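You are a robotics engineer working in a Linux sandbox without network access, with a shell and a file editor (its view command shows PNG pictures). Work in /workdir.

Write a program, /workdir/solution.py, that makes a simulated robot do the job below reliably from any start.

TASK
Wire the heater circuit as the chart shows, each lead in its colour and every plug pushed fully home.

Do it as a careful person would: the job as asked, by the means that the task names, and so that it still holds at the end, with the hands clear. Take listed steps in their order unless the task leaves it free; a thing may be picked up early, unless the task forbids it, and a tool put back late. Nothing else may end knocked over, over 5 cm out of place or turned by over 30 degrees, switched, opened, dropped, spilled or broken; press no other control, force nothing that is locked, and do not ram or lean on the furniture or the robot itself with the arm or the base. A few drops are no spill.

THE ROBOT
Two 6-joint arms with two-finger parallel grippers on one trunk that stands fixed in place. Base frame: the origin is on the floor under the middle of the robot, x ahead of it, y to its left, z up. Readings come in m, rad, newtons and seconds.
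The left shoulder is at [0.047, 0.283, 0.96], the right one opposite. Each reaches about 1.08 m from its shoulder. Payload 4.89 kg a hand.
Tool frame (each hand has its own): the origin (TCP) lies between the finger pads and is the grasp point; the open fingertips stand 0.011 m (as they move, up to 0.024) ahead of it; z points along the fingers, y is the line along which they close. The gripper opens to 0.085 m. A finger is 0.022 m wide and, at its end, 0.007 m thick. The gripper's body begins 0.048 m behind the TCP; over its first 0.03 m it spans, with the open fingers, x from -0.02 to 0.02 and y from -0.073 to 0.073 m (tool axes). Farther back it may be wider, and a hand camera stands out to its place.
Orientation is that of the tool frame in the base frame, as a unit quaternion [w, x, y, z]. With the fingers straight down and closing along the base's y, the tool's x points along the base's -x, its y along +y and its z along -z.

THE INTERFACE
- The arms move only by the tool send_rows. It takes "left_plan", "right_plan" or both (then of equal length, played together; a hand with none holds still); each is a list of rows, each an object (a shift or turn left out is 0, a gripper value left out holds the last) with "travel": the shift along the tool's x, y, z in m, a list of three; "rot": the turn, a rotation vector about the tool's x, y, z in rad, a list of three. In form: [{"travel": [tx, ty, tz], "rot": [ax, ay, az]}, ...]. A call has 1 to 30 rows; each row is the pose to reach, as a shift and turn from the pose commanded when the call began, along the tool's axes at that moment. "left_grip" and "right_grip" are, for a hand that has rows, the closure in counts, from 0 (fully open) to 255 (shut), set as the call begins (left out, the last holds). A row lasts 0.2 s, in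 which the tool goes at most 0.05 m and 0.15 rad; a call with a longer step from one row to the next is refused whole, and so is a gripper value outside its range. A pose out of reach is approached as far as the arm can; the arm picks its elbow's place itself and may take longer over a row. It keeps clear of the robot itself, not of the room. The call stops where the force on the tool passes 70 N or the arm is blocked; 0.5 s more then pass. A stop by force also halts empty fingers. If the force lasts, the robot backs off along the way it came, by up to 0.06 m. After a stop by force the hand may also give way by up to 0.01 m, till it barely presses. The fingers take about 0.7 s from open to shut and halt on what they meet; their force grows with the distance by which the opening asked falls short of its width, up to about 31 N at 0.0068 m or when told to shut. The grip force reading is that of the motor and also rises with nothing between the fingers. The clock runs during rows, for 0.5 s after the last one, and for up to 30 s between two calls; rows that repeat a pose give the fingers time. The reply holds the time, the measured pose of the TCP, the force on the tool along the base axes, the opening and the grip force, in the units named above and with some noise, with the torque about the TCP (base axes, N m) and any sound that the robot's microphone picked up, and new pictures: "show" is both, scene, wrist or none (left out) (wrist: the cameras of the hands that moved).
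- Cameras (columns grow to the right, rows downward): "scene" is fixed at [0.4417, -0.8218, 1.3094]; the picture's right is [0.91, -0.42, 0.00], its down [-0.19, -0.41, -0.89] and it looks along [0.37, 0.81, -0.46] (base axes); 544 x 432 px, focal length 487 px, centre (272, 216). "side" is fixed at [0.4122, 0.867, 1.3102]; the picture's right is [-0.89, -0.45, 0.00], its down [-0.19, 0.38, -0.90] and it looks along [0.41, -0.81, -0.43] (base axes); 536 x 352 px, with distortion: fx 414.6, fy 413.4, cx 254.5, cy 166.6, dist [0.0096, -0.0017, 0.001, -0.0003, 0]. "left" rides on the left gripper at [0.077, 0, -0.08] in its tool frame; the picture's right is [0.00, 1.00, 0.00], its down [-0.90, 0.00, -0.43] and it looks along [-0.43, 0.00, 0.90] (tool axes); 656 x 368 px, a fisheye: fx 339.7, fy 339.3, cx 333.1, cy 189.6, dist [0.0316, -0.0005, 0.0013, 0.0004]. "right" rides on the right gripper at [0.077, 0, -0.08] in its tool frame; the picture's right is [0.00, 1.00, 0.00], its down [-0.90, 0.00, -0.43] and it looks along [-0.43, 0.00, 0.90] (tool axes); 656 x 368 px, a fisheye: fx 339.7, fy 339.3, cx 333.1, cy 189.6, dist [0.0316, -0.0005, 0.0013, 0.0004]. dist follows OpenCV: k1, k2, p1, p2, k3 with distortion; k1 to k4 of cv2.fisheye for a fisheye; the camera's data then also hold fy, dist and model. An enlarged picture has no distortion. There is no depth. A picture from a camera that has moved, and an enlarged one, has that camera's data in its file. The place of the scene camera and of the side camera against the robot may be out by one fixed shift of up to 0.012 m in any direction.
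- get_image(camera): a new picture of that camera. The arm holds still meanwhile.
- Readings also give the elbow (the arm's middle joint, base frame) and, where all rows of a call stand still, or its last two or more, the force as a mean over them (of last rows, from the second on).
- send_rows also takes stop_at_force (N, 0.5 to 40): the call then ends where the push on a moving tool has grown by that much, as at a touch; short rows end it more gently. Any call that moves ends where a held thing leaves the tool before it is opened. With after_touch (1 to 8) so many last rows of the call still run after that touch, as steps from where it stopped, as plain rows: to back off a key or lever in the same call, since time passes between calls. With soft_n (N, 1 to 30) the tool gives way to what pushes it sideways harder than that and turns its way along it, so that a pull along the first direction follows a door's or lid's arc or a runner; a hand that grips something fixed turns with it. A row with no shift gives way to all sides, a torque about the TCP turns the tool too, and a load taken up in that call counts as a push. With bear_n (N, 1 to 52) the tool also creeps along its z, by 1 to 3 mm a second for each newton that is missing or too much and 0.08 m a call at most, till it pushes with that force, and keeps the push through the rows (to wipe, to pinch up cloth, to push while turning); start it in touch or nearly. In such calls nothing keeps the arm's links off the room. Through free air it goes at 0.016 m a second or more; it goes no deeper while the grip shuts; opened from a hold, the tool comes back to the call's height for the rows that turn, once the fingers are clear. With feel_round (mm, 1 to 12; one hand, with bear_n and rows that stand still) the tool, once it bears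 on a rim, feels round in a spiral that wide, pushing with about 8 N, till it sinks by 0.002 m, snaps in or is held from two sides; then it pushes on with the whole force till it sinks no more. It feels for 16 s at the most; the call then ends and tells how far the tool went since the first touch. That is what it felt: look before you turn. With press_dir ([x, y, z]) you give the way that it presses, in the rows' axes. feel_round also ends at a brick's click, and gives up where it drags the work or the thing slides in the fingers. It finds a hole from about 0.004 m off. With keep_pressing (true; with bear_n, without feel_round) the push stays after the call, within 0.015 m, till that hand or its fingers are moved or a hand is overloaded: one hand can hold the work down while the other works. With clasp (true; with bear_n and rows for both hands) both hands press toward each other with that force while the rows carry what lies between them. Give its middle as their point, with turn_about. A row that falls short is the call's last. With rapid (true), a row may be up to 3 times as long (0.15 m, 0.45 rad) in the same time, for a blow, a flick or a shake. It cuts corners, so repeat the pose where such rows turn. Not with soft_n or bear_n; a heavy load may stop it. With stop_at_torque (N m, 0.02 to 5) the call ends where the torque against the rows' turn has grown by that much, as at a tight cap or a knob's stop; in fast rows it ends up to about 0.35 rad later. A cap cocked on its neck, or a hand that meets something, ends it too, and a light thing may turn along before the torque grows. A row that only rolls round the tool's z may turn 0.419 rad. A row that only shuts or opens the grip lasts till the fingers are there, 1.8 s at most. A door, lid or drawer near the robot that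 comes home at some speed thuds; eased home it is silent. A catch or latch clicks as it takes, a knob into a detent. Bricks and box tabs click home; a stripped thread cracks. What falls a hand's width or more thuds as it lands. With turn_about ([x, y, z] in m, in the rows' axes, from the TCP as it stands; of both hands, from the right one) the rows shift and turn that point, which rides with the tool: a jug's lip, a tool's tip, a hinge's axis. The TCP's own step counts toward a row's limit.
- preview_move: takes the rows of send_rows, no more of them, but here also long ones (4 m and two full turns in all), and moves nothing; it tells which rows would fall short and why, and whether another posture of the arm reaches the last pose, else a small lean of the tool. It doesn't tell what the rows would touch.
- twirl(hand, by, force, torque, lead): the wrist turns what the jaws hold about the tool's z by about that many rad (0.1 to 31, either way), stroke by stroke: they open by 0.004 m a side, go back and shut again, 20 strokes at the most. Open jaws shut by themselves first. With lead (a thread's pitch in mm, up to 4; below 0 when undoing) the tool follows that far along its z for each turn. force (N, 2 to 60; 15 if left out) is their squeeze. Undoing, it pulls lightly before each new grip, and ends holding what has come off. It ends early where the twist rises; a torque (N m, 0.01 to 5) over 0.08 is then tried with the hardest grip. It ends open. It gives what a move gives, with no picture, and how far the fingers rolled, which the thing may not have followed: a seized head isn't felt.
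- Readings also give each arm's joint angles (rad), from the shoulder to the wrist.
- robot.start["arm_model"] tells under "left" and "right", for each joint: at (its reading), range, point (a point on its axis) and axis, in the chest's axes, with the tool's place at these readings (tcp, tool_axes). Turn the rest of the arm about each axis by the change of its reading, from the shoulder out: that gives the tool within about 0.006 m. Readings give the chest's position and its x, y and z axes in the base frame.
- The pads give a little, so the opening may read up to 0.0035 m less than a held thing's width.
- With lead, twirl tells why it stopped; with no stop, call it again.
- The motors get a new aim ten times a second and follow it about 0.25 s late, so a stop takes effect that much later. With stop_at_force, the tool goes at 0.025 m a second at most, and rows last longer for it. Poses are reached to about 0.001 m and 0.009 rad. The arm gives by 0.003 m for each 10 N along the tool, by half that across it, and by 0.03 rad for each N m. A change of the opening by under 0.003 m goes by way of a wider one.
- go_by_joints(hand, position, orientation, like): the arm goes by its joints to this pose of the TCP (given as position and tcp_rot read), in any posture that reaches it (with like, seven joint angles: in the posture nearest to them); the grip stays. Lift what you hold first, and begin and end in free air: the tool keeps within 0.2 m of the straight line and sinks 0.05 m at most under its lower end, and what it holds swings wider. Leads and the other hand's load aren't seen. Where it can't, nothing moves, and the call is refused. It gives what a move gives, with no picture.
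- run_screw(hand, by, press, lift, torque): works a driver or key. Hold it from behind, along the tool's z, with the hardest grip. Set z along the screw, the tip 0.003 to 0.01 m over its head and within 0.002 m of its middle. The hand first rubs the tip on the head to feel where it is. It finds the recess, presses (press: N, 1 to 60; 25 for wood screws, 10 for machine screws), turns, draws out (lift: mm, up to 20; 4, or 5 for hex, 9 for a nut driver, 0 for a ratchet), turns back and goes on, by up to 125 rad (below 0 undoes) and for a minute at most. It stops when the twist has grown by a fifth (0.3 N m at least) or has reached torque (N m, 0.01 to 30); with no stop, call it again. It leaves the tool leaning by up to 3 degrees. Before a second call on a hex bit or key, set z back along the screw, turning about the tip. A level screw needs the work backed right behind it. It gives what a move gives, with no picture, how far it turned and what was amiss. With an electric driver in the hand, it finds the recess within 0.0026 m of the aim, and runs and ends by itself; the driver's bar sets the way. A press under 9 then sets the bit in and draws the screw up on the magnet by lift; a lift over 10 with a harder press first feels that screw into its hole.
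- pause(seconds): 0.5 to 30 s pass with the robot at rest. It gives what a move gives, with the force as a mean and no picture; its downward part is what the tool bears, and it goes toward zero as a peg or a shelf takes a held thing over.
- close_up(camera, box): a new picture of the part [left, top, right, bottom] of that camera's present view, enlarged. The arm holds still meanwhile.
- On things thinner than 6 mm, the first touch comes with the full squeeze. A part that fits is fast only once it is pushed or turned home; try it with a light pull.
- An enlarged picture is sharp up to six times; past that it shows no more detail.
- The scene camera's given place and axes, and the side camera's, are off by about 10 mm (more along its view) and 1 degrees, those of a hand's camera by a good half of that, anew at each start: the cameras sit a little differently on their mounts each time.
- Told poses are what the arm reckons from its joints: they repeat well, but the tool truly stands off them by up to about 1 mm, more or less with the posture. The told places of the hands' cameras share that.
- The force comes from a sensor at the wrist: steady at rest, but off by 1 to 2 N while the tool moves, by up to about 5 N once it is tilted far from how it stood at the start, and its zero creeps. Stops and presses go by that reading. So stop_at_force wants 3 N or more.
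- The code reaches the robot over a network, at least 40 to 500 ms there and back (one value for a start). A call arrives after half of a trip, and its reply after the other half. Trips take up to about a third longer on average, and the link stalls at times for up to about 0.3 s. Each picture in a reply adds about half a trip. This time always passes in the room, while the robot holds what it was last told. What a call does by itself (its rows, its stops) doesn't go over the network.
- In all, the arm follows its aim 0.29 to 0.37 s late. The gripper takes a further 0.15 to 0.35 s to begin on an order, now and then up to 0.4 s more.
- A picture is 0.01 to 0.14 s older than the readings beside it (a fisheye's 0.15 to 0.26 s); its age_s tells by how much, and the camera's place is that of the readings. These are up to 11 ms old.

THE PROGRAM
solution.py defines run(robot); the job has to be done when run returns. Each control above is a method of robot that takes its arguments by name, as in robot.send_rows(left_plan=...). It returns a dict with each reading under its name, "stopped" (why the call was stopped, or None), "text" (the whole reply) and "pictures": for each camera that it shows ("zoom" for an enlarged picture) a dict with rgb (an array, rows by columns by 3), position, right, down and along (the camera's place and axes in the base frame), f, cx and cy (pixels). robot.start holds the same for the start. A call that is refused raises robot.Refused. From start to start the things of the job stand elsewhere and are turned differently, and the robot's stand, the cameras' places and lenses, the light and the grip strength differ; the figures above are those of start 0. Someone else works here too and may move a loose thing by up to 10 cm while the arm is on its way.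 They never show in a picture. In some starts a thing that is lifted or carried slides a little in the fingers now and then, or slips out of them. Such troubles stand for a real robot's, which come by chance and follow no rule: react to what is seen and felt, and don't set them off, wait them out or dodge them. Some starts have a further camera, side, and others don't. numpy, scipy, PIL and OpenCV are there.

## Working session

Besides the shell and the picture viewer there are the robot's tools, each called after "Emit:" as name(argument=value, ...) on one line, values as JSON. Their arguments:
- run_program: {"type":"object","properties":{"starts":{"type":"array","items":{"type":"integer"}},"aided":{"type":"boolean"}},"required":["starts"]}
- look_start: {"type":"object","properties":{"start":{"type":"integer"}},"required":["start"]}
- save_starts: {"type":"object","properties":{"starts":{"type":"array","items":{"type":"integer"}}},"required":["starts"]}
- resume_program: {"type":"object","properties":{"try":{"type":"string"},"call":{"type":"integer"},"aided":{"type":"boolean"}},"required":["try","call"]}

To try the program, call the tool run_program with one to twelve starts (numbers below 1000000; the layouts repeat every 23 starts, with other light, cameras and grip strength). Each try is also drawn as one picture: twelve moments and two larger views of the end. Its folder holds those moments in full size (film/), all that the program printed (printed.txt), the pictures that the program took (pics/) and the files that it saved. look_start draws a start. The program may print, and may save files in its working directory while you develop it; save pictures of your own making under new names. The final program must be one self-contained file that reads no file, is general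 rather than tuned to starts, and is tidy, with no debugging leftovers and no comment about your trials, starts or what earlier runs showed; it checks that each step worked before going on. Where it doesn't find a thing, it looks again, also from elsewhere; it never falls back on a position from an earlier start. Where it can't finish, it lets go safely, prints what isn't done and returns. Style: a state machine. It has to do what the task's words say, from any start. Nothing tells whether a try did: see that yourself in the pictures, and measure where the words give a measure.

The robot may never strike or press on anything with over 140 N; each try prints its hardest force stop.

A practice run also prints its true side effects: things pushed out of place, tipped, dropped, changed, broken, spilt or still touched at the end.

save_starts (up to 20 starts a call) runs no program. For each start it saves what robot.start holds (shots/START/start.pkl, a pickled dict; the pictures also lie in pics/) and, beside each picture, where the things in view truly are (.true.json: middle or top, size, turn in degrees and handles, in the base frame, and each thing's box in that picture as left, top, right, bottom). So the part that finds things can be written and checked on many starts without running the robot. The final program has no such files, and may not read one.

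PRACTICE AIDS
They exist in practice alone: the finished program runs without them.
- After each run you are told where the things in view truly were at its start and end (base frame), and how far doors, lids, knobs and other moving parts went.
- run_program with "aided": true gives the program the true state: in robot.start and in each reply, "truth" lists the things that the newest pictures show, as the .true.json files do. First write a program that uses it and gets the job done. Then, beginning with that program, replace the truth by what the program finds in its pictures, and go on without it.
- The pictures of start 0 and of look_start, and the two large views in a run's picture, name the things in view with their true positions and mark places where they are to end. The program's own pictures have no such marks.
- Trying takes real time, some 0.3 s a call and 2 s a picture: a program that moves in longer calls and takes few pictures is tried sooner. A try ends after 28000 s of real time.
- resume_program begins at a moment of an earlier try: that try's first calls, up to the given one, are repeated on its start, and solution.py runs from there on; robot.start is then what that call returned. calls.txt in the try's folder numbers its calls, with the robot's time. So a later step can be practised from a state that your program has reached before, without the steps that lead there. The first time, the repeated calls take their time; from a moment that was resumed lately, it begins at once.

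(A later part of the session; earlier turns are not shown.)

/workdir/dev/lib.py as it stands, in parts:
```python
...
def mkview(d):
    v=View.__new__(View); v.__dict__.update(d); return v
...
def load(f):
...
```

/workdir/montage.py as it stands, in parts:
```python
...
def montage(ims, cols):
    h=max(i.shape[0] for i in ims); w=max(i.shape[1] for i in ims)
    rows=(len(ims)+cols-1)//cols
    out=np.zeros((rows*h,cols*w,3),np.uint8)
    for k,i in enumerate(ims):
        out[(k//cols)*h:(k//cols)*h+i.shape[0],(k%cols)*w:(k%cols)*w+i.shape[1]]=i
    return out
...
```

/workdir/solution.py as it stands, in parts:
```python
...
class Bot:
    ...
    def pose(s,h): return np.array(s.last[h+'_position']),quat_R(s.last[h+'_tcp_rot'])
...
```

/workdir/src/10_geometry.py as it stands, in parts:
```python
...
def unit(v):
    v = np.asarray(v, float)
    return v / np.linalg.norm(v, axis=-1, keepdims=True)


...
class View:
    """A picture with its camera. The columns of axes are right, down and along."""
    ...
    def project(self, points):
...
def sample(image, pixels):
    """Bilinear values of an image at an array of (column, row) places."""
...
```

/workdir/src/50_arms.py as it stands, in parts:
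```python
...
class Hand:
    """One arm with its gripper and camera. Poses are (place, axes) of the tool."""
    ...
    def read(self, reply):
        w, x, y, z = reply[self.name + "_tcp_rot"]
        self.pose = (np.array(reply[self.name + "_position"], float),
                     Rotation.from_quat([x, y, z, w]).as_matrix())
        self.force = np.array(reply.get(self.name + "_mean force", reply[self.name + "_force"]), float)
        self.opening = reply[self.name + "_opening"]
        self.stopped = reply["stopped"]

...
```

```bash
cd /workdir && cat src/30_survey.py src/40_gripper.py src/50_arms.py dev/lib.py dev/e5.py dev/t6.py
```

```text
# ---------------------------------------------------------------- survey of the leads

CELL = 0.002
LEVELS = np.arange(-0.018, 0.060, 0.004)
PLUG_LEVEL = int(np.abs(LEVELS - BARREL_RADIUS).argmin())
CABLE_LENGTH = {"red": 0.255, "black": 0.385, "yellow": 0.255, "blue": 0.255}


@dataclass(eq=False)
class Plug:
    """A plug: its middle, the way its pin points, and its cable as far as it was traced."""
    colour: str
    middle: np.ndarray
    yaw: float
    pitch: float = 0.0
    score: float = 1.0
    socket: int = None
    mate: "Plug" = None
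    cable: np.ndarray = None

    @property
    def axis(self):
        return heading(self.yaw, self.pitch)

    def at(self, along):
        return self.middle + along * self.axis


def bench_colour(view, row):
    x, y = np.meshgrid(np.linspace(-0.24, -0.02, 40), np.linspace(-0.56, 0.56, 120))
    pixels = view.project(row.place(x, y, 0.0)).reshape(-1, 2)
    seen = sample(view.rgb, pixels[view.shows(pixels)]).astype(float)
    green = seen[(seen[:, 1] > seen[:, 0]) & (seen[:, 1] > 0.9 * seen[:, 2])]
    if len(green) < 10:
        green = view.rgb.reshape(-1, 3)
    return np.percentile(green, 60, axis=0)


def colour_shares(view, bench):
    """How much of each lead colour every pixel holds, from 0 (bare bench) to 1."""
    image = cv2.GaussianBlur(view.rgb.astype(np.float32), (0, 0), 0.6)
    r, g, b = cv2.split(image / bench.astype(np.float32))
    high = np.maximum(np.maximum(r, g), b)
    width = int(view.focal[0] * 0.11) | 1
    around = cv2.morphologyEx(np.minimum(high, 1), cv2.MORPH_CLOSE, np.ones((width, width), np.uint8))
    shares = {"red": (r - g - 2 * np.maximum(g - b, 0) - 0.15) / 0.7,
              "black": (0.85 - high / np.maximum(around, 0.6) - np.abs(b - g) * 0.5) / 0.35,
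              "yellow": (g - b - np.maximum(r - 1.4 * g, 0) - 0.1) / 0.55,
              "blue": (b - np.maximum(g, r) - 0.06) / 0.42}
    return np.clip(cv2.merge([shares[c] for c in COLOURS]), 0, 1)


class Survey:
    """What several pictures together tell of the space over the bench.

    A voxel holds a colour if every picture that sees it well shows that colour there.
    """

    def __init__(self, row, views):
        self.row = row
        self.xs, self.ys = np.arange(-0.42, 0.16, CELL), np.arange(-0.66, 0.66, CELL)
        x, y = np.meshgrid(self.xs, self.ys, indexing="ij")
        ground = row.place(x, y, 0.0)
        sharp = [self.sharpness(view, ground) for view in views]
        enough = 0.22 * np.max(sharp, 0)
        self.solid = np.ones((len(LEVELS), *x.shape, len(COLOURS)), np.float32)
        most = np.zeros_like(self.solid)
        counts = np.zeros(self.solid.shape[:3], np.uint8)
        flat, green = np.zeros_like(self.solid[0]), np.zeros(x.shape)
        total = np.full(x.shape, 1e-9)
        for view, quality in zip(views, sharp):
            bench = bench_colour(view, row)
            shares = colour_shares(view, bench)
            wide = cv2.dilate(shares, np.ones((3, 3), np.uint8))
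            hidden = np.maximum(wide, 0.8 * wide.max(2, keepdims=True))
            for k, height in enumerate(LEVELS):
                pixels = self.pixels(view, height)
                used = (cv2.remap(view.clear, pixels, None, cv2.INTER_NEAREST) > 0) & (quality > enough)
                both = cv2.remap(hidden, pixels, None, cv2.INTER_LINEAR)
                self.solid[k][used] = np.minimum(self.solid[k][used], both[used])
                both = cv2.remap(wide, pixels, None, cv2.INTER_LINEAR)
                most[k][used] = np.maximum(most[k][used], both[used])
                counts[k] += used
                if k == PLUG_LEVEL:
                    weight = quality * used
                    flat += cv2.remap(shares, pixels, None, cv2.INTER_LINEAR) * weight[..., None]
                    tint = cv2.remap(view.rgb, pixels, None, cv2.INTER_LINEAR) / bench
                    green += weight * (np.ptp(tint, axis=2) < 0.13 * tint.max(2))
                    total += weight
        self.flat = (flat / total[..., None]).astype(np.float32)
        self.on_bench = self.bench_outline(green / total > 0.5)
        self.margin = (ndimage.distance_transform_edt(self.on_bench) * CELL).astype(np.float32)
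        self.solid = np.minimum(self.solid, most)
        self.solid[np.ix_(LEVELS < 0)] *= (self.margin < 0.01)[..., None]
        self.solid[np.ix_(LEVELS > 0.008)] *= (counts[LEVELS > 0.008] > 1)[..., None]
        room = row.clearance(ground + 0.01 * UP)
        self.solid *= (room > 0.006)[..., None]
        self.flat *= (room > 0.003)[..., None] & (self.margin > 0)[..., None]
        self.top = self.solid.max(0)
        self.top[(counts[PLUG_LEVEL] == 0) | (self.margin < 0.006)] += 0.3
        self.plugs = []

    def sharpness(self, view, ground):
        """How finely a picture shows each cell; zero where it doesn't, or a case is in the way."""
        ways = ground - view.origin
        pixels = self.pixels(view, BARREL_RADIUS)
        seen = cv2.remap(view.clear, pixels, None, cv2.INTER_NEAREST) > 0
        cases = np.zeros_like(view.clear)
        for low, high in self.row.boxes:
            low = np.maximum(low, [-1, -1, -SOCKET_HEIGHT])
            corners = self.row.middle + box_points(low, high, 0.02) @ self.row.frame.T
            cv2.fillConvexPoly(cases, cv2.convexHull(view.project(corners).astype(np.int32)), 1)
        seen &= (cv2.remap(cases, pixels, None, cv2.INTER_NEAREST) == 0) | (self.xs < 0)[:, None]
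        return seen * (-ways[..., 2] / np.linalg.norm(ways, axis=-1) ** 4)

    def pixels(self, view, height):
        """Where the cells, raised to a height, lie in a picture."""
        shrink = 5
        xs, ys = (v[:len(v) // shrink * shrink].reshape(-1, shrink).mean(1) for v in (self.xs, self.ys))
        coarse = view.project(self.row.place(*np.meshgrid(xs, ys, indexing="ij"), height))
        return cv2.resize(coarse.astype(np.float32), (len(self.ys), len(self.xs)))

    @staticmethod
    def bench_outline(green):
        labels, _ = ndimage.label(ndimage.binary_opening(green, np.ones((5, 5))))
        sizes = np.bincount(labels.ravel())
        sizes[0] = 0
        cells = np.argwhere((sizes > 0.1 * sizes.max())[labels])[:, ::-1].astype(np.int32)
        outline = np.zeros(green.shape, np.uint8)
        if len(cells):
            cv2.fillConvexPoly(outline, cv2.convexHull(cells), 1)
        return outline > 0

    def cells(self, points):
        """The (column, row) of points in the survey's maps."""
        local = self.row.local(points)
        return np.stack([(local[..., 1] - self.ys[0]) / CELL, (local[..., 0] - self.xs[0]) / CELL], -1)

    def value(self, image, points):
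        return sample(np.ascontiguousarray(image), self.cells(points))

    def filled(self, points):
        """How surely each lead colour fills the space at these points."""
        column, line = np.moveaxis(np.rint(self.cells(points)).astype(int), -1, 0)
        level = np.rint((points[..., 2] - self.row.bench - LEVELS[0]) / 0.004).astype(int)
        inside = (level >= 0) & (level < len(LEVELS))
        return self.solid[np.clip(level, 0, len(LEVELS) - 1), np.clip(line, 0, len(self.xs) - 1),
                          np.clip(column, 0, len(self.ys) - 1)] * inside[..., None]

    def find_plugs(self, colour, image, height, least):
        """Plug shapes in a map, the best first: a barrel with a cable at one end only."""
        lines, columns = np.nonzero(cv2.GaussianBlur(image, (0, 0), 1.5) > 0.55)
        if not len(lines):
            return []
        centres = self.row.place(self.xs[lines], self.ys[columns], height)
        yaws = np.arange(0, math.tau, math.tau / 48)
        scores = []
        for yaw in yaws:
            def strip(start, end, across):
                along = np.arange(start, end + 1e-4, 0.003)[:, None] * heading(yaw)
                offsets = along + across * heading(yaw + math.pi / 2)
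                return self.value(image, centres[:, None] + offsets).mean(1)
            barrel = np.minimum(strip(-0.015, 0.009, 0.0035), strip(-0.015, 0.009, -0.0035))
            flanks = strip(-0.015, 0.009, 0.010) + strip(-0.015, 0.009, -0.010)
            neck = strip(-0.036, -0.027, 0.005) + strip(-0.036, -0.027, -0.005)
            scores.append(barrel - 0.2 * flanks - 0.1 * neck - 0.5 * strip(0.018, 0.027, 0)
                          - 0.35 * (1 - strip(-0.031, -0.019, 0)))
        scores = np.array(scores)
        best, plugs = scores.max(0), []
        while best.max() > least:
            k = best.argmax()
            plug = Plug(colour, centres[k], wrap(yaws[scores[:, k].argmax()]), score=float(best[k]))
            plugs.append(plug)
            offsets = centres - plug.middle
            along = offsets @ plug.axis
            best[(np.abs(along) < 0.032) & (np.linalg.norm(np.cross(offsets, plug.axis), axis=1) < 0.009)] = -1
        return plugs

    def trace(self, plug, others):
        """Follows a plug's cable by a beam search.

        Returns the cost and course of the best way to each other plug, and under None
        those of the best way of the cable's length, wherever it ends.
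        """
        image = np.ascontiguousarray(np.minimum(self.top[..., COLOURS.index(plug.colour)], 1))
        stride, length = 0.004, CABLE_LENGTH[plug.colour]
        bends = np.array([0, 0.05, -0.05, 0.12, -0.12, 0.24, -0.24, 0.4, -0.4])
        offsets = np.linspace(-0.002, 0.002, 3)[:, None] * heading(plug.yaw + math.pi / 2)
        places = plug.at(SLEEVE_END) + offsets
        yaws, costs = np.full(3, plug.yaw + math.pi), np.zeros(3)
        history, found = [(places, np.zeros(3, int))], {}

        def course(k):
            points = []
            for spots, parents in reversed(history):
                points.append(spots[k])
                k = parents[k]
            return np.array(points[::-1])

        for step in range(1, int(1.15 * length / stride)):
            parents = np.repeat(np.arange(len(yaws)), len(bends))
            bend = np.tile(bends, len(yaws))
            yaws = yaws[parents] + bend
            places = places[parents] + stride * np.stack([np.cos(yaws), np.sin(yaws), 0 * yaws], 1)
            costs = costs[parents] + 1 - self.value(image, places) + 6 * bend ** 2
            order = np.argsort(costs)
            keys = np.c_[np.rint(places[order, :2] / 0.003), np.rint(yaws[order] / 0.2)] @ [1e7, 1e3, 1]
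            keep = order[np.sort(np.unique(keys, return_index=True)[1])[:400]]
            places, yaws, costs = places[keep], yaws[keep], costs[keep]
            history.append((places, parents[keep]))
            if step == int(0.85 * length / stride):
                found[None] = costs[0], course(0)
            if step * stride < 0.7 * length:
                continue
            for other in others:
                gaps = np.linalg.norm((places - other.at(SLEEVE_END))[:, :2], axis=1)
                ends = costs + gaps / 0.003 + 6 * wrap(yaws - other.yaw) ** 2 \
                    + ((step * stride - length) / 0.02) ** 2
                if ends.min() < found.get(other, (np.inf,))[0]:
                    found[other] = ends.min(), course(ends.argmin())
        return found

    def raise_course(self, colour, course):
        """Gives each point of a cable's course the height at which its colour fills the space."""
        points = np.repeat(course[:, None], len(LEVELS), 1)
        points[..., 2] = self.row.bench + LEVELS
        costs = 1 - self.filled(points)[..., COLOURS.index(colour)] + 1.5 * np.abs(LEVELS - CABLE_RADIUS)
        climb = ((LEVELS[:, None] - LEVELS) / 0.004) ** 2 * 0.15
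        totals, choices = costs[0] + np.abs(self.row.bench + LEVELS - course[0, 2]) / 0.004, []
        for cost in costs[1:]:
            choices.append((totals + climb).argmin(1))
            totals = (totals + climb).min(1) + cost
        levels = [totals.argmin()]
        for choice in reversed(choices):
            levels.append(choice[levels[-1]])
        return points[np.arange(len(course)), levels[::-1]]

    def find_leads(self, wired):
        """Finds the loose plugs and pairs all plugs by their cables; wired maps sockets to colours."""
        for index, colour in enumerate(COLOURS):
            plugs = [Plug(colour, self.row.places[k] - BARREL_FRONT * self.row.inward, self.row.yaw,
                          socket=k) for k, c in wired.items() if c == colour]
            missing = 2 * sum(c == colour for c, _, _ in CHART) - len(plugs)
            image = np.ascontiguousarray(self.flat[..., index])
            plugs += self.find_plugs(colour, image, BARREL_RADIUS, 0.3)[:missing]
            ways = {p: self.trace(p, [q for q in plugs if q is not p]) for p in plugs}

            def cost(pair):
                return min(ways[pair[0]][pair[1]][0], ways[pair[1]][pair[0]][0], 60)

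            pairs = list(itertools.combinations(plugs, 2))
            options = [[p] for p in pairs] if len(plugs) < 4 else \
                [[p, q] for p, q in itertools.combinations(pairs, 2) if not set(p) & set(q)]
            for a, b in min(options, key=lambda o: sum(map(cost, o)), default=[]):
                a.mate, b.mate = b, a
            for plug in plugs:
                traced = plug.mate is not None and ways[plug][plug.mate][0] < ways[plug][None][0] + 25
                plug.cable = self.raise_course(colour, ways[plug][plug.mate if traced else None][1])
                plug.debug = [round(float(w[0]), 1) for w in ways[plug].values()]
            self.plugs += plugs
        return self


# ---------------------------------------------------------------- the gripper's shape

FINGER_TIP, FINGER_HALF_WIDTH, FINGER_THICKNESS = 0.024, 0.011, 0.007


def hide_fingers(view, pose):
    """Marks in view.clear what the open fingers leave of the picture."""
    place, axes = pose
    view.clear = np.ones(view.rgb.shape[:2], np.uint8)
    for low, high in (([-0.013, 0.040, -0.035], [0.013, 0.053, 0.009]),
                      ([-0.013, 0.045, -0.035], [0.013, 0.060, 0.002]),
                      ([-0.021, 0.025, -0.070], [0.021, 0.085, -0.024])):
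        for side in (1, -1):
            points = place + box_points(low, high, 0.01) * [1, side, 1] @ axes.T
            cv2.fillConvexPoly(view.clear, cv2.convexHull(view.project(points).astype(np.int32)), 0)
    return view


# ---------------------------------------------------------------- arms

class Hand:
    """One arm with its gripper and camera. Poses are (place, axes) of the tool."""

    def __init__(self, robot, name):
        self.robot, self.name = robot, name
        self.read(robot.start)
        self.aim = self.pose
        self.camera_error = np.zeros(6)
        self.mounts = []
        self.note_mount(View(robot.start["pictures"][name]))

    def read(self, reply):
        w, x, y, z = reply[self.name + "_tcp_rot"]
        self.pose = (np.array(reply[self.name + "_position"], float),
                     Rotation.from_quat([x, y, z, w]).as_matrix())
        self.force = np.array(reply.get(self.name + "_mean force", reply[self.name + "_force"]), float)
        self.opening = reply[self.name + "_opening"]
        self.stopped = reply["stopped"]

    def note_mount(self, view):
        place, axes = self.pose
        self.mounts.append(((view.told_origin - place) @ axes, axes.T @ view.told_axes))

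    @property
    def mount(self):
        """The camera's true place and axes in the tool frame."""
        axes = Rotation.from_matrix([m[1] for m in self.mounts]).mean().as_matrix()
        place = np.mean([m[0] for m in self.mounts], 0)
        return place + axes @ self.camera_error[:3], axes @ turn(self.camera_error[3:])

    def rows(self, path, step=0.04, swing=0.11):
        """The poses, a row apart, that lead from the present aim through a path."""
        poses, (place, axes) = [], self.aim
        for goal, goal_axes in path:
            rotation = Rotation.from_matrix(axes.T @ goal_axes).as_rotvec()
            count = max(1, math.ceil(max(np.linalg.norm(goal - place) / step,
                                         np.linalg.norm(rotation) / swing)))
            poses += [(place + (goal - place) * k / count, axes @ turn(rotation * k / count))
                      for k in range(1, count + 1)]
            place, axes = np.array(goal, float), goal_axes
        return poses

    def plan(self, poses):
        place, axes = self.aim
        return [{"travel": ((p - place) @ axes).tolist(),
                 "rot": Rotation.from_matrix(axes.T @ a).as_rotvec().tolist()} for p, a in poses]

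    def go(self, *path, opening=None, step=0.04, rest=2, **options):
        """Follows a path of poses; True if nothing stopped it."""
        return play({self: self.rows(path, step)}, opening, rest, **options)

    def look(self):
        view = View(self.robot.get_image(camera=self.name)["pictures"][self.name])
        self.note_mount(view)
        return view.correct(self.camera_error)

    def pose_to_see(self, point, way, distance, roll=0.0):
        """The pose that puts the camera at a distance from a point, looking at it this way."""
        place, axes = self.mount
        right = unit(np.cross(UP, way))
        camera = np.array([right, np.cross(way, right), way]).T @ turn([0, 0, roll]) @ turn([-0.1, 0, 0])
        tool = camera @ axes.T
        return point - distance * way - tool @ place, tool


def play(moves, opening=None, rest=2, **options):
    """Plays rows of poses on one hand or both; True if nothing stopped them."""
    count = max(len(poses) for poses in moves.values()) + rest
    robot = next(iter(moves)).robot
    for first in range(0, count, 30):
        call, ends = dict(options), {}
        for hand, poses in moves.items():
            part = (poses + poses[-1:] * count)[first:min(first + 30, count)]
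            call[hand.name + "_plan"], ends[hand] = hand.plan(part), part[-1]
            if opening is not None:
                call[hand.name + "_grip"] = round(255 * (1 - min(opening / 0.085, 1)))
        reply = robot.send_rows(**call)
        for hand in moves:
            hand.read(reply)
            hand.aim = hand.pose if reply["stopped"] else ends[hand]
        if reply["stopped"]:
            return False
    return True


import glob,pickle,json,re,os,sys,time
import numpy as np,cv2
sys.path.insert(0,'/workdir')
from montage import montage
np.set_printoptions(precision=4,suppress=True,linewidth=200)
for _f in sorted(glob.glob('/workdir/src/*.py')): exec(compile(open(_f).read(),_f,'exec'))
def mkview(d):
    v=View.__new__(View); v.__dict__.update(d); return v
def truth(start):
    T={}
    for f in glob.glob(f'/workdir/shots/{start%23}/pics/*.true.json'):
        for t in json.load(open(f))['things']:
            if 'plug' in t['name']: T[tuple(t['centre'])]=(t['name'].split()[0],np.array(t['centre']),math.radians(t['yaw']+90))
    return list(T.values())
def load(f):
    c=f+'.cache'
    L=pickle.load(open(f,'rb'))
    for k in ('survey','cal','fingers'): L[k]=[(e[0],mkview(e[1]),*e[2:]) for e in L[k]]
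    if os.path.exists(c): L['err'],L['places']=pickle.load(open(c,'rb'))
    else:
        D={h:[d for hh,v,_ in L['survey'] if hh==h for d in find_discs(v,heading(0))] for h in HANDS}
        pl=find_row(D['left']+D['right']); row=Row(pl); L['err']={}; L['places']={}
        for h in HANDS:
            E=[d for hh,v,_ in L['cal'] if hh==h for d in find_discs(v,row.inward)]
            L['err'][h],L['places'][h],_=calibrate(name_discs(D[h]+E,pl,0.025),pl)
        pickle.dump((L['err'],L['places']),open(c,'wb'))
    for k in ('survey','cal','fingers'):
        for e in L[k]: e[1].correct(L['err'][e[0]])
    L['start']=int(re.search(r'start(\d+)',f).group(1)); L['row']=Row((L['places']['left']+L['places']['right'])/2)
    return L
LOGS=sorted(glob.glob('/workdir/runs/00[89]*/log.pkl'))
BGR={'red':(0,0,255),'black':(255,255,255),'yellow':(0,220,255),'blue':(255,120,0)}
def draw(S,T=None,scale=1.5):
    im=np.zeros((*S.top.shape[:2],3))+S.on_bench[...,None]*np.array([30,50,30])
    for i,c in enumerate(COLOURS): im+=np.clip(S.solid.max(0)[...,i:i+1],0,1)*np.array(BGR[c])*0.7
    im=cv2.resize(np.clip(im,0,255).astype(np.uint8),None,fx=scale,fy=scale)
    px=lambda p: tuple(((S.cells(p)+0.5)*scale).astype(int).tolist())
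    for p in S.plugs:
        cv2.arrowedLine(im,px(p.at(-0.017)),px(p.at(0.028)),(255,0,255) if p.socket is None else (0,255,0),1,tipLength=0.3)
        if p.cable is not None:
            for q in p.cable[::2]: cv2.circle(im,px(q),1 if q[2]-S.row.bench>0.008 else 0,(0,255,0),-1)
    return im[::-1,::-1].copy()
import pickle
def run(robot):
    H={h:Hand(robot,h) for h in HANDS}
    log={'survey':[],'cal':[],'fingers':[]}
    def strip(v): return dict(v.__dict__)
    V={'in':(0.62,0.11,1.015,0.17),'mid':(0.757,0.26,1.02,0.0),'out':(0.62,0.42,1.015,0.17)}
    def P(k,h): x,y,z,l=V[k]; return (np.array([x,SIDE[h]*y,z]),hand_axes(0,l))
    views={h:[] for h in HANDS}
    for a,c in (('in','out'),('mid','mid'),('out','in')):
        play({H['left']:H['left'].rows([P(a,'left')]),H['right']:H['right'].rows([P(c,'right')])},0.085)
        for h in HANDS:
            v=H[h].look(); views[h].append(v); log['survey'].append((h,strip(v),H[h].pose))
    discs={h:[d for v in views[h] for d in find_discs(v,heading(0))] for h in HANDS}
    places=find_row(discs['left']+discs['right'])
    print('row',None if places is None else np.round(places*1000).astype(int).tolist()[::3])
    if places is not None:
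        row=Row(places)
        for h,k in (('right',6),('left',2)):
            hand=H[h]; D=[]
            for az,el,roll,dist in ((0,.8,0,.24),(-.45,.6,.5,.22),(-.45,.9,-.5,.24),(0,.45,0,.2),(.45,.9,.5,.24),(.45,.6,-.5,.22),(0,.7,0,.17)):
                ok=hand.go(hand.pose_to_see(places[k],heading(row.yaw+az,-el),dist,roll))
                if not ok or np.linalg.norm(hand.pose[0]-hand.aim[0])>0.003: print('stop',hand.stopped,hand.pose[0]-hand.aim[0])
                v=hand.look(); log['cal'].append((h,strip(v),hand.pose)); D+=find_discs(v,row.inward)
            rep=robot.close_up(camera=h,box=[180,60,480,360]); log['fingers'].append((h,strip(View(rep['pictures']['zoom'])),hand.pose,strip(v)))
            named=name_discs(D+discs[h],places,0.025)
            err,pl,miss=calibrate(named,places)
            print(h,len(named),np.round(err*1000,1),round(miss*1000,2),np.round(pl[k]*1000,1))
            hand.go(P('out',h))
    pickle.dump(log,open('log.pkl','wb'))
exec(open('dev/lib.py').read())
ims=[]
for f in LOGS:
    L=load(f); P=L['places']; r=Row(np.vstack([P['left'][:5],P['right'][5:]])); T=truth(L['start'])
    t=time.time()
    S=Survey(r,[hide_fingers(v,pose) for h,v,pose in L['survey']]); t1=time.time()
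    S.find_leads({})
    print(L['start'],'%.1f %.1f'%(t1-t,time.time()-t1),end=' ')
    for c,p,yaw in T:
        q=min([q for q in S.plugs if q.colour==c],key=lambda q:np.linalg.norm(q.middle-p),default=None)
        if q is None: print('NONE',c); continue
        d=q.middle-p; print('%s(%.0f,%.0f,%.0f|%.2f|%s)'%(c[:3],d@heading(yaw)*1e3,d@heading(yaw+1.57)*1e3,math.degrees(wrap(q.yaw-yaw)),q.score,','.join('%.0f'%x for x in q.debug)),end=' ')
    print()
    im=draw(S,scale=1.4); cv2.putText(im,str(L['start']),(5,20),0,0.7,(255,255,255)); ims.append(im)
pickle.dump(ims,open('view/ims.pkl','wb'))
cv2.imwrite('view/a.png',montage([ims[i] for i in (3,7,9,10,11,13)],2))
```

View /workdir/start0/pics/000_scene.png

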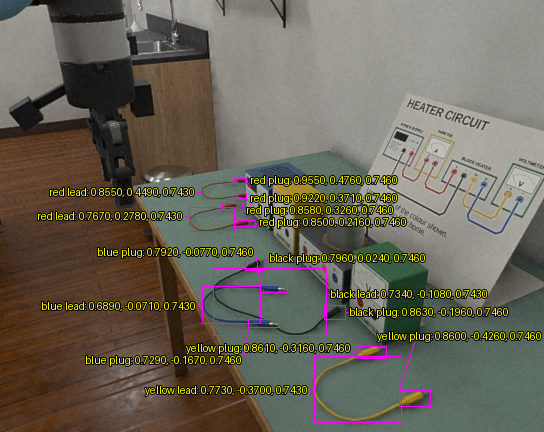

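```bash
cd /workdir && ls runs && cat show.py montage.py dev/base.py dev/e6.py && python3 show.py 009 3 500 0 1 2 3 4 5
```

```text
003_start2
004_start2
005_start2
006_start0
006_start1
006_start11
006_start17
006_start3
006_start5
007_start11
007_start17
008_start11
008_start17
009_start1
009_start10
009_start13
009_start14
009_start16
009_start19
009_start2
009_start21
009_start3
009_start4
009_start7
009_start8
010_start2
import sys,pickle,cv2,numpy as np,glob
from montage import montage
# show.py run cols scale idx...
d=glob.glob('runs/%s*'%sys.argv[1])[0]; cols=int(sys.argv[2]); W=int(sys.argv[3])
fs=sorted(f for f in glob.glob(d+'/pics/*.png') if not f.split('/')[-1].startswith('000'))
idx=[int(a) for a in sys.argv[4:]] or range(len(fs))
ims=[]
for k in idx:
    i=cv2.imread(fs[k]); s=W/i.shape[1]; i=cv2.resize(i,None,fx=s,fy=s,interpolation=cv2.INTER_AREA)
    cv2.putText(i,'%d %s'%(k,fs[k].split('/')[-1]),(3,14),0,0.45,(0,255,255),1); ims.append(i)
cv2.imwrite('view/a.png',montage(ims,cols)); print(len(fs))
import sys, cv2, numpy as np
def montage(ims, cols):
    h=max(i.shape[0] for i in ims); w=max(i.shape[1] for i in ims)
    rows=(len(ims)+cols-1)//cols
    out=np.zeros((rows*h,cols*w,3),np.uint8)
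    for k,i in enumerate(ims):
        out[(k//cols)*h:(k//cols)*h+i.shape[0],(k%cols)*w:(k%cols)*w+i.shape[1]]=i
    return out
if __name__=='__main__':
    out=sys.argv[1]; cols=int(sys.argv[2])
    ims=[]
    for f in sys.argv[3:]:
        i=cv2.imread(f); cv2.putText(i,f[-28:],(3,14),0,0.45,(0,255,255),1); ims.append(i)
    cv2.imwrite(out,montage(ims,cols))
import math, pickle
import numpy as np, cv2
from scipy.spatial.transform import Rotation as Rot

def quat_R(q): return Rot.from_quat([q[1],q[2],q[3],q[0]]).as_matrix()
DOWN=np.array([[-1.,0,0],[0,1,0],[0,0,-1]])
def Rz(a): return Rot.from_rotvec([0,0,a]).as_matrix()
def Ry(a): return Rot.from_rotvec([0,a,0]).as_matrix()
def Rx(a): return Rot.from_rotvec([a,0,0]).as_matrix()
def tool_R(yaw,lean,flip=False):
    R=Rz(yaw)@Ry(-lean)@DOWN
    return R@Rz(math.pi) if flip else R
class Bot:
    def __init__(s,robot):
        s.r=robot; s.last=robot.start; s.log=[]
    def pose(s,h): return np.array(s.last[h+'_position']),quat_R(s.last[h+'_tcp_rot'])
    def take(s,rep):
        s.last={**s.last,**rep}; return rep
    def move(s,h,p,R=None,grip=None,step=0.04,rstep=0.12,hold=0,**kw):
        while True:
            p0,R0=s.pose(h)
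            if R is None: R=R0
            t=R0.T@(np.array(p)-p0); r=Rot.from_matrix(R0.T@R).as_rotvec()
            n=max(1,math.ceil(max(np.linalg.norm(t)/step,np.linalg.norm(r)/rstep)))
            m=min(n,30-hold)
            rows=[{'travel':(t*(k+1)/n).tolist(),'rot':(r*(k+1)/n).tolist()} for k in range(m)]
            rows+=[rows[-1]]*hold
            a={h+'_plan':rows}
            if grip is not None: a[h+'_grip']=grip
            rep=s.take(s.r.send_rows(**a,**kw))
            if m==n or rep['stopped']: return rep
    def pic(s,cam,tag=''):
        rep=s.r.get_image(camera=cam); P=rep['pictures'][cam]
        s.log.append((tag,cam,P,{k:v for k,v in s.last.items() if k not in('pictures','text')})); return P
    def zoom(s,cam,box,tag=''):
        rep=s.r.close_up(camera=cam,box=[int(b) for b in box]); P=rep['pictures']['zoom']
        s.log.append((tag,cam+'zoom',P,{k:v for k,v in s.last.items() if k not in('pictures','text')})); return P
    def save(s): pickle.dump(s.log,open('log.pkl','wb'))
    def say(s,h,tag=''):
        L=s.last; print(tag,'t',L['time'],'p',L[h+'_position'],'q',L[h+'_tcp_rot'],'F',L[h+'_force'],'T',L[h+'_ft_torque'],'open',L[h+'_opening'],L[h+'_grasp_force'],'stop',L['stopped'])
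    def move2(s,goals,grip=None,step=0.045,rstep=0.13,**kw):
        while True:
            d={}
            for h,(p,R) in goals.items():
                p0,R0=s.pose(h); d[h]=(R0.T@(np.array(p)-p0),Rot.from_matrix(R0.T@R).as_rotvec())
            n=max(1,max(math.ceil(max(np.linalg.norm(t)/step,np.linalg.norm(r)/rstep)) for t,r in d.values()))
            m=min(n,28); a={}
            for h,(t,r) in d.items():
                rows=[{'travel':(t*(k+1)/n).tolist(),'rot':(r*(k+1)/n).tolist()} for k in range(m)]
                a[h+'_plan']=rows+[rows[-1]]*2
                if grip is not None: a[h+'_grip']=grip
            rep=s.take(s.r.send_rows(**a,**kw))
            if m==n or rep['stopped']: return rep
def run(robot):
    b=Bot(robot); h='left'
    R=tool_R(0,0.17)
    cur=[np.array([0.7844,0.168,0.8052])]
    def to(p,n=3,hold=2,**kw):
        t=R.T@(np.array(p)-cur[0])
        rep=b.take(robot.send_rows(left_plan=[{'travel':(t*(k+1)/n).tolist()} for k in range(n)]+[{'travel':t.tolist()}]*hold,**kw))
        cur[0]=np.array(rep['left_position']) if rep['stopped'] else np.array(p,float)
        return rep
    def say(tag):
        L=b.last; print(tag,L['time'],L['left_position'],L.get('left_mean force'),L['left_force'],L['stopped'])
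    c=np.array([0.8064,0.1702,0.8055])
    for dy,dz in ((0,0),(.001,0),(.002,0),(.003,0),(0,.001),(0,.002),(0,.003),(0,-.002),(-.002,0),(0,-.003)):
        to(c+[-0.004,dy,dz]); 
        to(c+[0.005,dy,dz],n=6); say((dy,dz))
        if dy==.003 or dz==.003: b.zoom(h,[273,220,393,340])
        to(c+[-0.004,dy,dz])
    b.zoom(h,[273,220,393,340])
    to(c+[-0.004,0,0]); to(c+[0.005,0,0],n=6); say('in')
    to(c+[0.022,0,0],n=8); say('home')
    to(c+[0.0165,0,0],n=2); say('rest')
    to(c+[0.0165,0,0],n=1,left_grip=185)
    to(c+[0.01,0,0.06]); 
    for lean,grip in ((0,175),(0,255),(0.17,175),(0.35,175),(0,0)):
        R=tool_R(0,lean)
        b.move(h,[0.70,0.46,0.80],R,grip=grip); b.move(h,[0.70,0.46,0.772],R,hold=2)
        cur[0]=b.pose(h)[0]
        to([0.70,0.46,0.745],n=27,hold=0,stop_at_force=4); say(('touch',lean,grip,b.last['left_opening']))
        to(cur[0]+[0,0,0.0],n=1); say('  then')
        to(cur[0]+[0,0,0.03])
    b.save()
22
```

View /workdir/view/a.png

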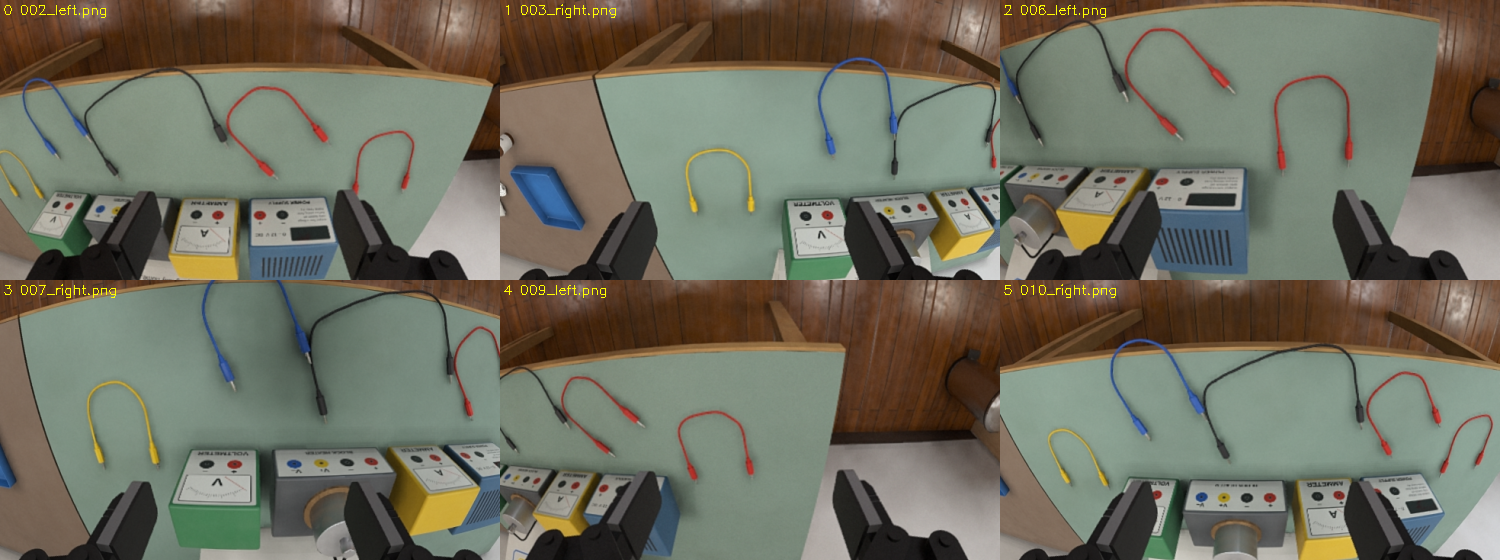

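```bash
cd /workdir && python3 -c "
import pickle
s=pickle.load(open('shots/0/start.pkl','rb'))
print(s.keys())
import pprint
m=s['arm_model']
for h in ('left',):
    print(m[h].keys() if isinstance(m[h],dict) else type(m[h]))
    pprint.pprint(m[h],width=200)
print(s['text'][:1500])
"; cat runs/010_start2/calls.txt | head -20; ls runs/010_start2 runs/007_start11; cat runs/007_start11/printed.txt | head -30
```

```text
dict_keys(['stopped', 'text', 'time', 'left_position', 'left_tcp_rot', 'left_force', 'left_ft_torque', 'left_opening', 'left_grasp_force', 'left_joint angles', 'left_elbow', 'right_position', 'right_tcp_rot', 'right_force', 'right_ft_torque', 'right_opening', 'right_grasp_force', 'right_joint angles', 'right_elbow', 'chest position', 'chest axes', 'pictures', 'arm_model'])
dict_keys(['at', 'range', 'point', 'axis', 'slides', 'tcp', 'tool_axes'])
{'at': [0.09774, 0.12741, 0.0, 1.56626, 1.69384, 1.5708, 0.09756],
 'axis': [[0.0, 0.0, -1.0], [0.0976, 0.9952, 0.0], [0.0, 0.0, 0.0], [0.0976, 0.9952, 0.0], [-0.0976, -0.9952, 0.0], [0.9952, -0.0976, 0.0001], [-0.0001, 0.0, 1.0]],
 'point': [[0.06, 0.42, 0.0], [0.0465, 0.2827, 0.0], [0.0465, 0.2827, 0.0], [0.1131, 0.4078, 0.4216], [0.5003, 0.3698, 0.3735], [0.4879, 0.2434, 0.3735], [0.5874, 0.2337, 0.2735]],
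 'range': [[-2.96706, 2.96706], [-1.65806, 1.95477], [0.0, 0.0], [0.03491, 2.86234], [-1.15192, 4.76475], [-2.96706, 2.96706], [-3.05433, 3.05433]],
 'slides': [False, False, False, False, False, False, False],
 'tcp': [0.5874, 0.2336, 0.1314],
 'tool_axes': [[-1.0, 0.0001, -0.0001], [0.0001, 1.0, 0.0], [0.0001, 0.0, -1.0]]}
time: 0.0
left_position: [0.5875, 0.2334, 1.0913]
left_tcp_rot: [0.0, 0.0, 1.0, 0.0]
left_force: [0.0, 0.0, 0.0]
left_ft_torque: [0.0, 0.0, 0.0]
left_opening: 0.0852
left_grasp_force: 0.1
left_joint angles: [0.098, 0.127, 0.0, 1.566, 1.695, 1.571, 0.098]
left_elbow: [0.113, 0.408, 1.3821]
right_position: [0.5097, -0.2328, 1.0897]
right_tcp_rot: [0.0, 0.0, 1.0, 0.0]
right_force: [0.0, 0.0, 0.0]
right_ft_torque: [0.0, 0.0, 0.0]
right_opening: 0.0852
right_grasp_force: 0.0
right_joint angles: [0.115, -0.047, 0.0, 1.752, 1.707, 1.571, 0.117]
right_elbow: [0.0389, -0.4149, 1.3849]
chest position: [-0.0001, 0.0, 0.9603]
chest axes: [[1.0, -0.0004, 0.0], [0.0004, 1.0, 0.0], [0.0, 0.0, 1.0]]
1 3.4 s send_rows
2 3.5 s get_image
3 4.7 s send_rows
4 4.8 s close_up
5 6.1 s send_rows
6 8.1 s send_rows
7 8.2 s close_up
8 9.2 s send_rows
9 9.5 s close_up
10 9.6 s get_image
11 9.8 s get_image
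12 11.6 s send_rows
13 13.0 s send_rows
14 14.8 s send_rows
15 17.2 s send_rows
16 18.9 s send_rows
17 20.8 s send_rows
18 23.1 s send_rows
19 24.9 s send_rows
20 26.7 s send_rows
runs/007_start11:
calls.txt
film
film.png
pics
printed.txt
solution.py

runs/010_start2:
calls.txt
film
film.png
log.pkl
pics
printed.txt
solution.py
Traceback (most recent call last):
  File "solution.py", line 416, in run
    v=H[h].look(); views[h].append(v); log['survey'].append((h,strip(v),H[h].pose))
  File "solution.py", line 371, in look
    self.read(reply)
    ~~~~~~~~~^^^^^^^
  File "solution.py", line 330, in read
    w, x, y, z = reply[self.name + "_tcp_rot"]
                 ~~~~~^^^^^^^^^^^^^^^^^^^^^^^^
KeyError: 'left_tcp_rot'
```

```bash
cd /workdir && ls runs/010_start2/pics runs/005_start2/pics runs/004_start2/pics | grep -v json | tr '\n' ' ' && python3 show.py 004 4 380 && cp view/a.png view/b.png && python3 show.py 010 3 450
```

```text
runs/004_start2/pics: 000_left.png 000_right.png 000_scene.png 000_side.png 002_left.png 004_zoom.png 008_zoom.png 010_zoom.png 011_left.png 012_side.png 016_zoom.png 017_left.png 019_zoom.png 020_left.png 021_zoom.png  runs/005_start2/pics: 035_zoom.png 044_zoom.png 046_zoom.png 047_left.png 049_left.png 050_zoom.png  runs/010_start2/pics: 032_zoom.png 045_zoom.png 059_zoom.png 11
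3
```

View /workdir/view/b.png

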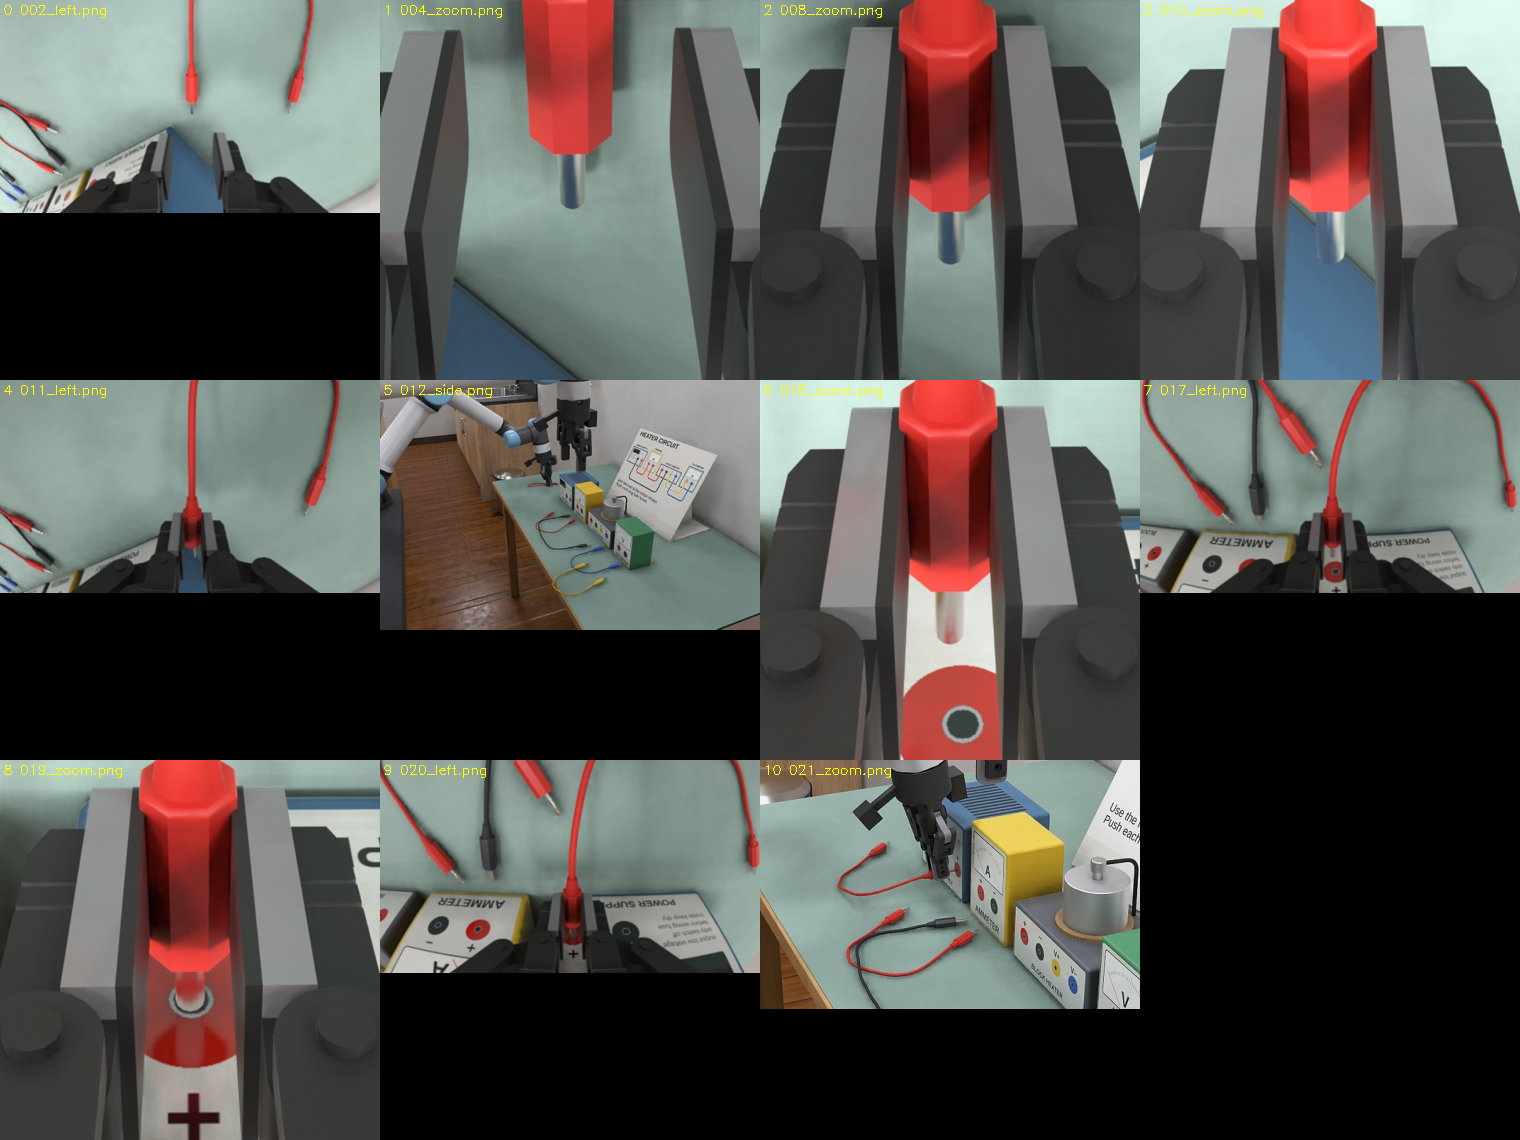

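View /workdir/view/a.png

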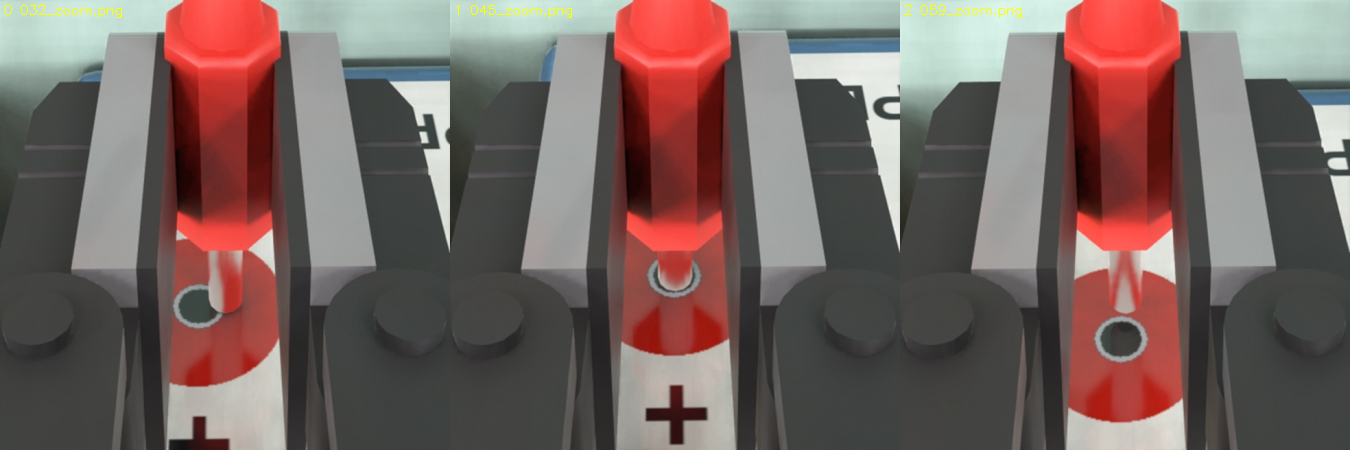

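```bash
cd /workdir && cat > dev/e7.py <<'EOF'
import pickle
def run(robot):
    h=Hand(robot,'right'); S=View(robot.start['pictures']['scene']); out=[]
    way=unit(np.array([0.62,-0.40,1.08])-S.origin); right=unit(np.cross(way,UP)); down=np.cross(way,right)
    P=S.origin+0.5*way+0.08*down
    for name,ax,op in (('side',np.array([-right,np.cross(down,-right),down]).T,0.027),('front',np.array([-way,np.cross(down,-way),down]).T,0.027)):
        print(h.go((P,ax),opening=op),h.pose[0]-P)
        c=S.project(P-0.09*down)
        v=View(robot.close_up(camera='scene',box=[int(c[0]-130),int(c[1]-130),int(c[0]+130),int(c[1]+130)])['pictures']['zoom'])
        out.append((dict(v.__dict__),h.pose))
    pickle.dump(out,open('log.pkl','wb'))
EOF
cat src/*.py dev/e7.py > solution.py
```

```text
(no output)
```

Emit:
run_program(starts=[0])

```text
start 0: the program ran to its end; ended at 7 s after 4 calls; force stops 0; side effects: none; picture: runs/011_start0/film.png
truly, at the start (base frame, m): red lead middle [0.855, 0.449, 0.743]; red plug middle [0.955, 0.476, 0.746], turned -107.0 degrees; red plug middle [0.922, 0.371, 0.746], turned -107.0 degrees; red lead middle [0.767, 0.278, 0.743]; red plug middle [0.858, 0.326, 0.746], turned -95.0 degrees; red plug middle [0.85, 0.216, 0.746], turned -95.0 degrees; black lead middle [0.734, -0.108, 0.743]; black plug middle [0.796, 0.024, 0.746], turned -73.0 degrees; black plug middle [0.863, -0.196, 0.746], turned -73.0 degrees; yellow lead middle [0.773, -0.37, 0.743]; yellow plug middle [0.861, -0.316, 0.746], turned -91.0 degrees; yellow plug middle [0.86, -0.426, 0.746], turned -90.0 degrees; blue lead middle [0.689, -0.071, 0.743]; blue plug middle [0.792, -0.077, 0.746], turned -125.0 degrees; blue plug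 middle [0.729, -0.167, 0.746], turned -125.0 degrees
truly, at the end (base frame, m): red lead middle [0.855, 0.449, 0.743]; red plug middle [0.955, 0.476, 0.746], turned -107.0 degrees; red plug middle [0.922, 0.371, 0.746], turned -107.0 degrees; red lead middle [0.767, 0.278, 0.743]; red plug middle [0.858, 0.326, 0.746], turned -95.0 degrees; red plug middle [0.85, 0.216, 0.746], turned -95.0 degrees; black lead middle [0.734, -0.108, 0.743]; black plug middle [0.796, 0.024, 0.746], turned -73.0 degrees; black plug middle [0.863, -0.196, 0.746], turned -73.0 degrees; yellow lead middle [0.773, -0.37, 0.743]; yellow plug middle [0.861, -0.316, 0.746], turned -91.0 degrees; yellow plug middle [0.86, -0.426, 0.746], turned -90.0 degrees; blue lead middle [0.689, -0.071, 0.743]; blue plug middle [0.792, -0.077, 0.746], turned -125.0 degrees; blue plug middle [0.729, -0.167, 0.746], turned -125.0 degrees
True [ 0.00019179  0.00073588 -0.00062902]
True [ 0.00019179  0.00043588 -0.00032902]
```

```bash
cd /workdir && cat > dev/t7.py <<'EOF'
exec(open('dev/lib.py').read())
O=pickle.load(open('runs/011_start0/log.pkl','rb')); ims=[]
for k,(d,(p,A)) in enumerate(O):
    v=mkview(d); g=np.arange(-0.13,0.13,0.0004); z=np.arange(-0.22,0.04,0.0004)
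    G,Z=np.meshgrid(g,z); P=p+G[...,None]*A[:,k]+Z[...,None]*A[:,2]
    im=sample(v.rgb,v.project(P))[...,::-1].astype(float); im=(255*(im/255)**0.6).astype(np.uint8).copy()
    for t in range(-12,13,2):
        x=int((t/100+0.13)/0.0004); cv2.line(im,(x,0),(x,650),(0,255,255) if t==0 else (0,160,0),1); cv2.putText(im,str(t),(x+2,12),0,0.4,(0,0,255))
    for t in range(-22,4,2):
        y=int((t/100+0.22)/0.0004); cv2.line(im,(0,y),(650,y),(0,255,255) if t==0 else (0,160,0),1); cv2.putText(im,str(t),(2,y-2),0,0.4,(0,0,255))
    ims.append(im)
cv2.imwrite('view/a.png',montage(ims,2))
EOF
python3 dev/t7.py
```

```text
(no output)
```

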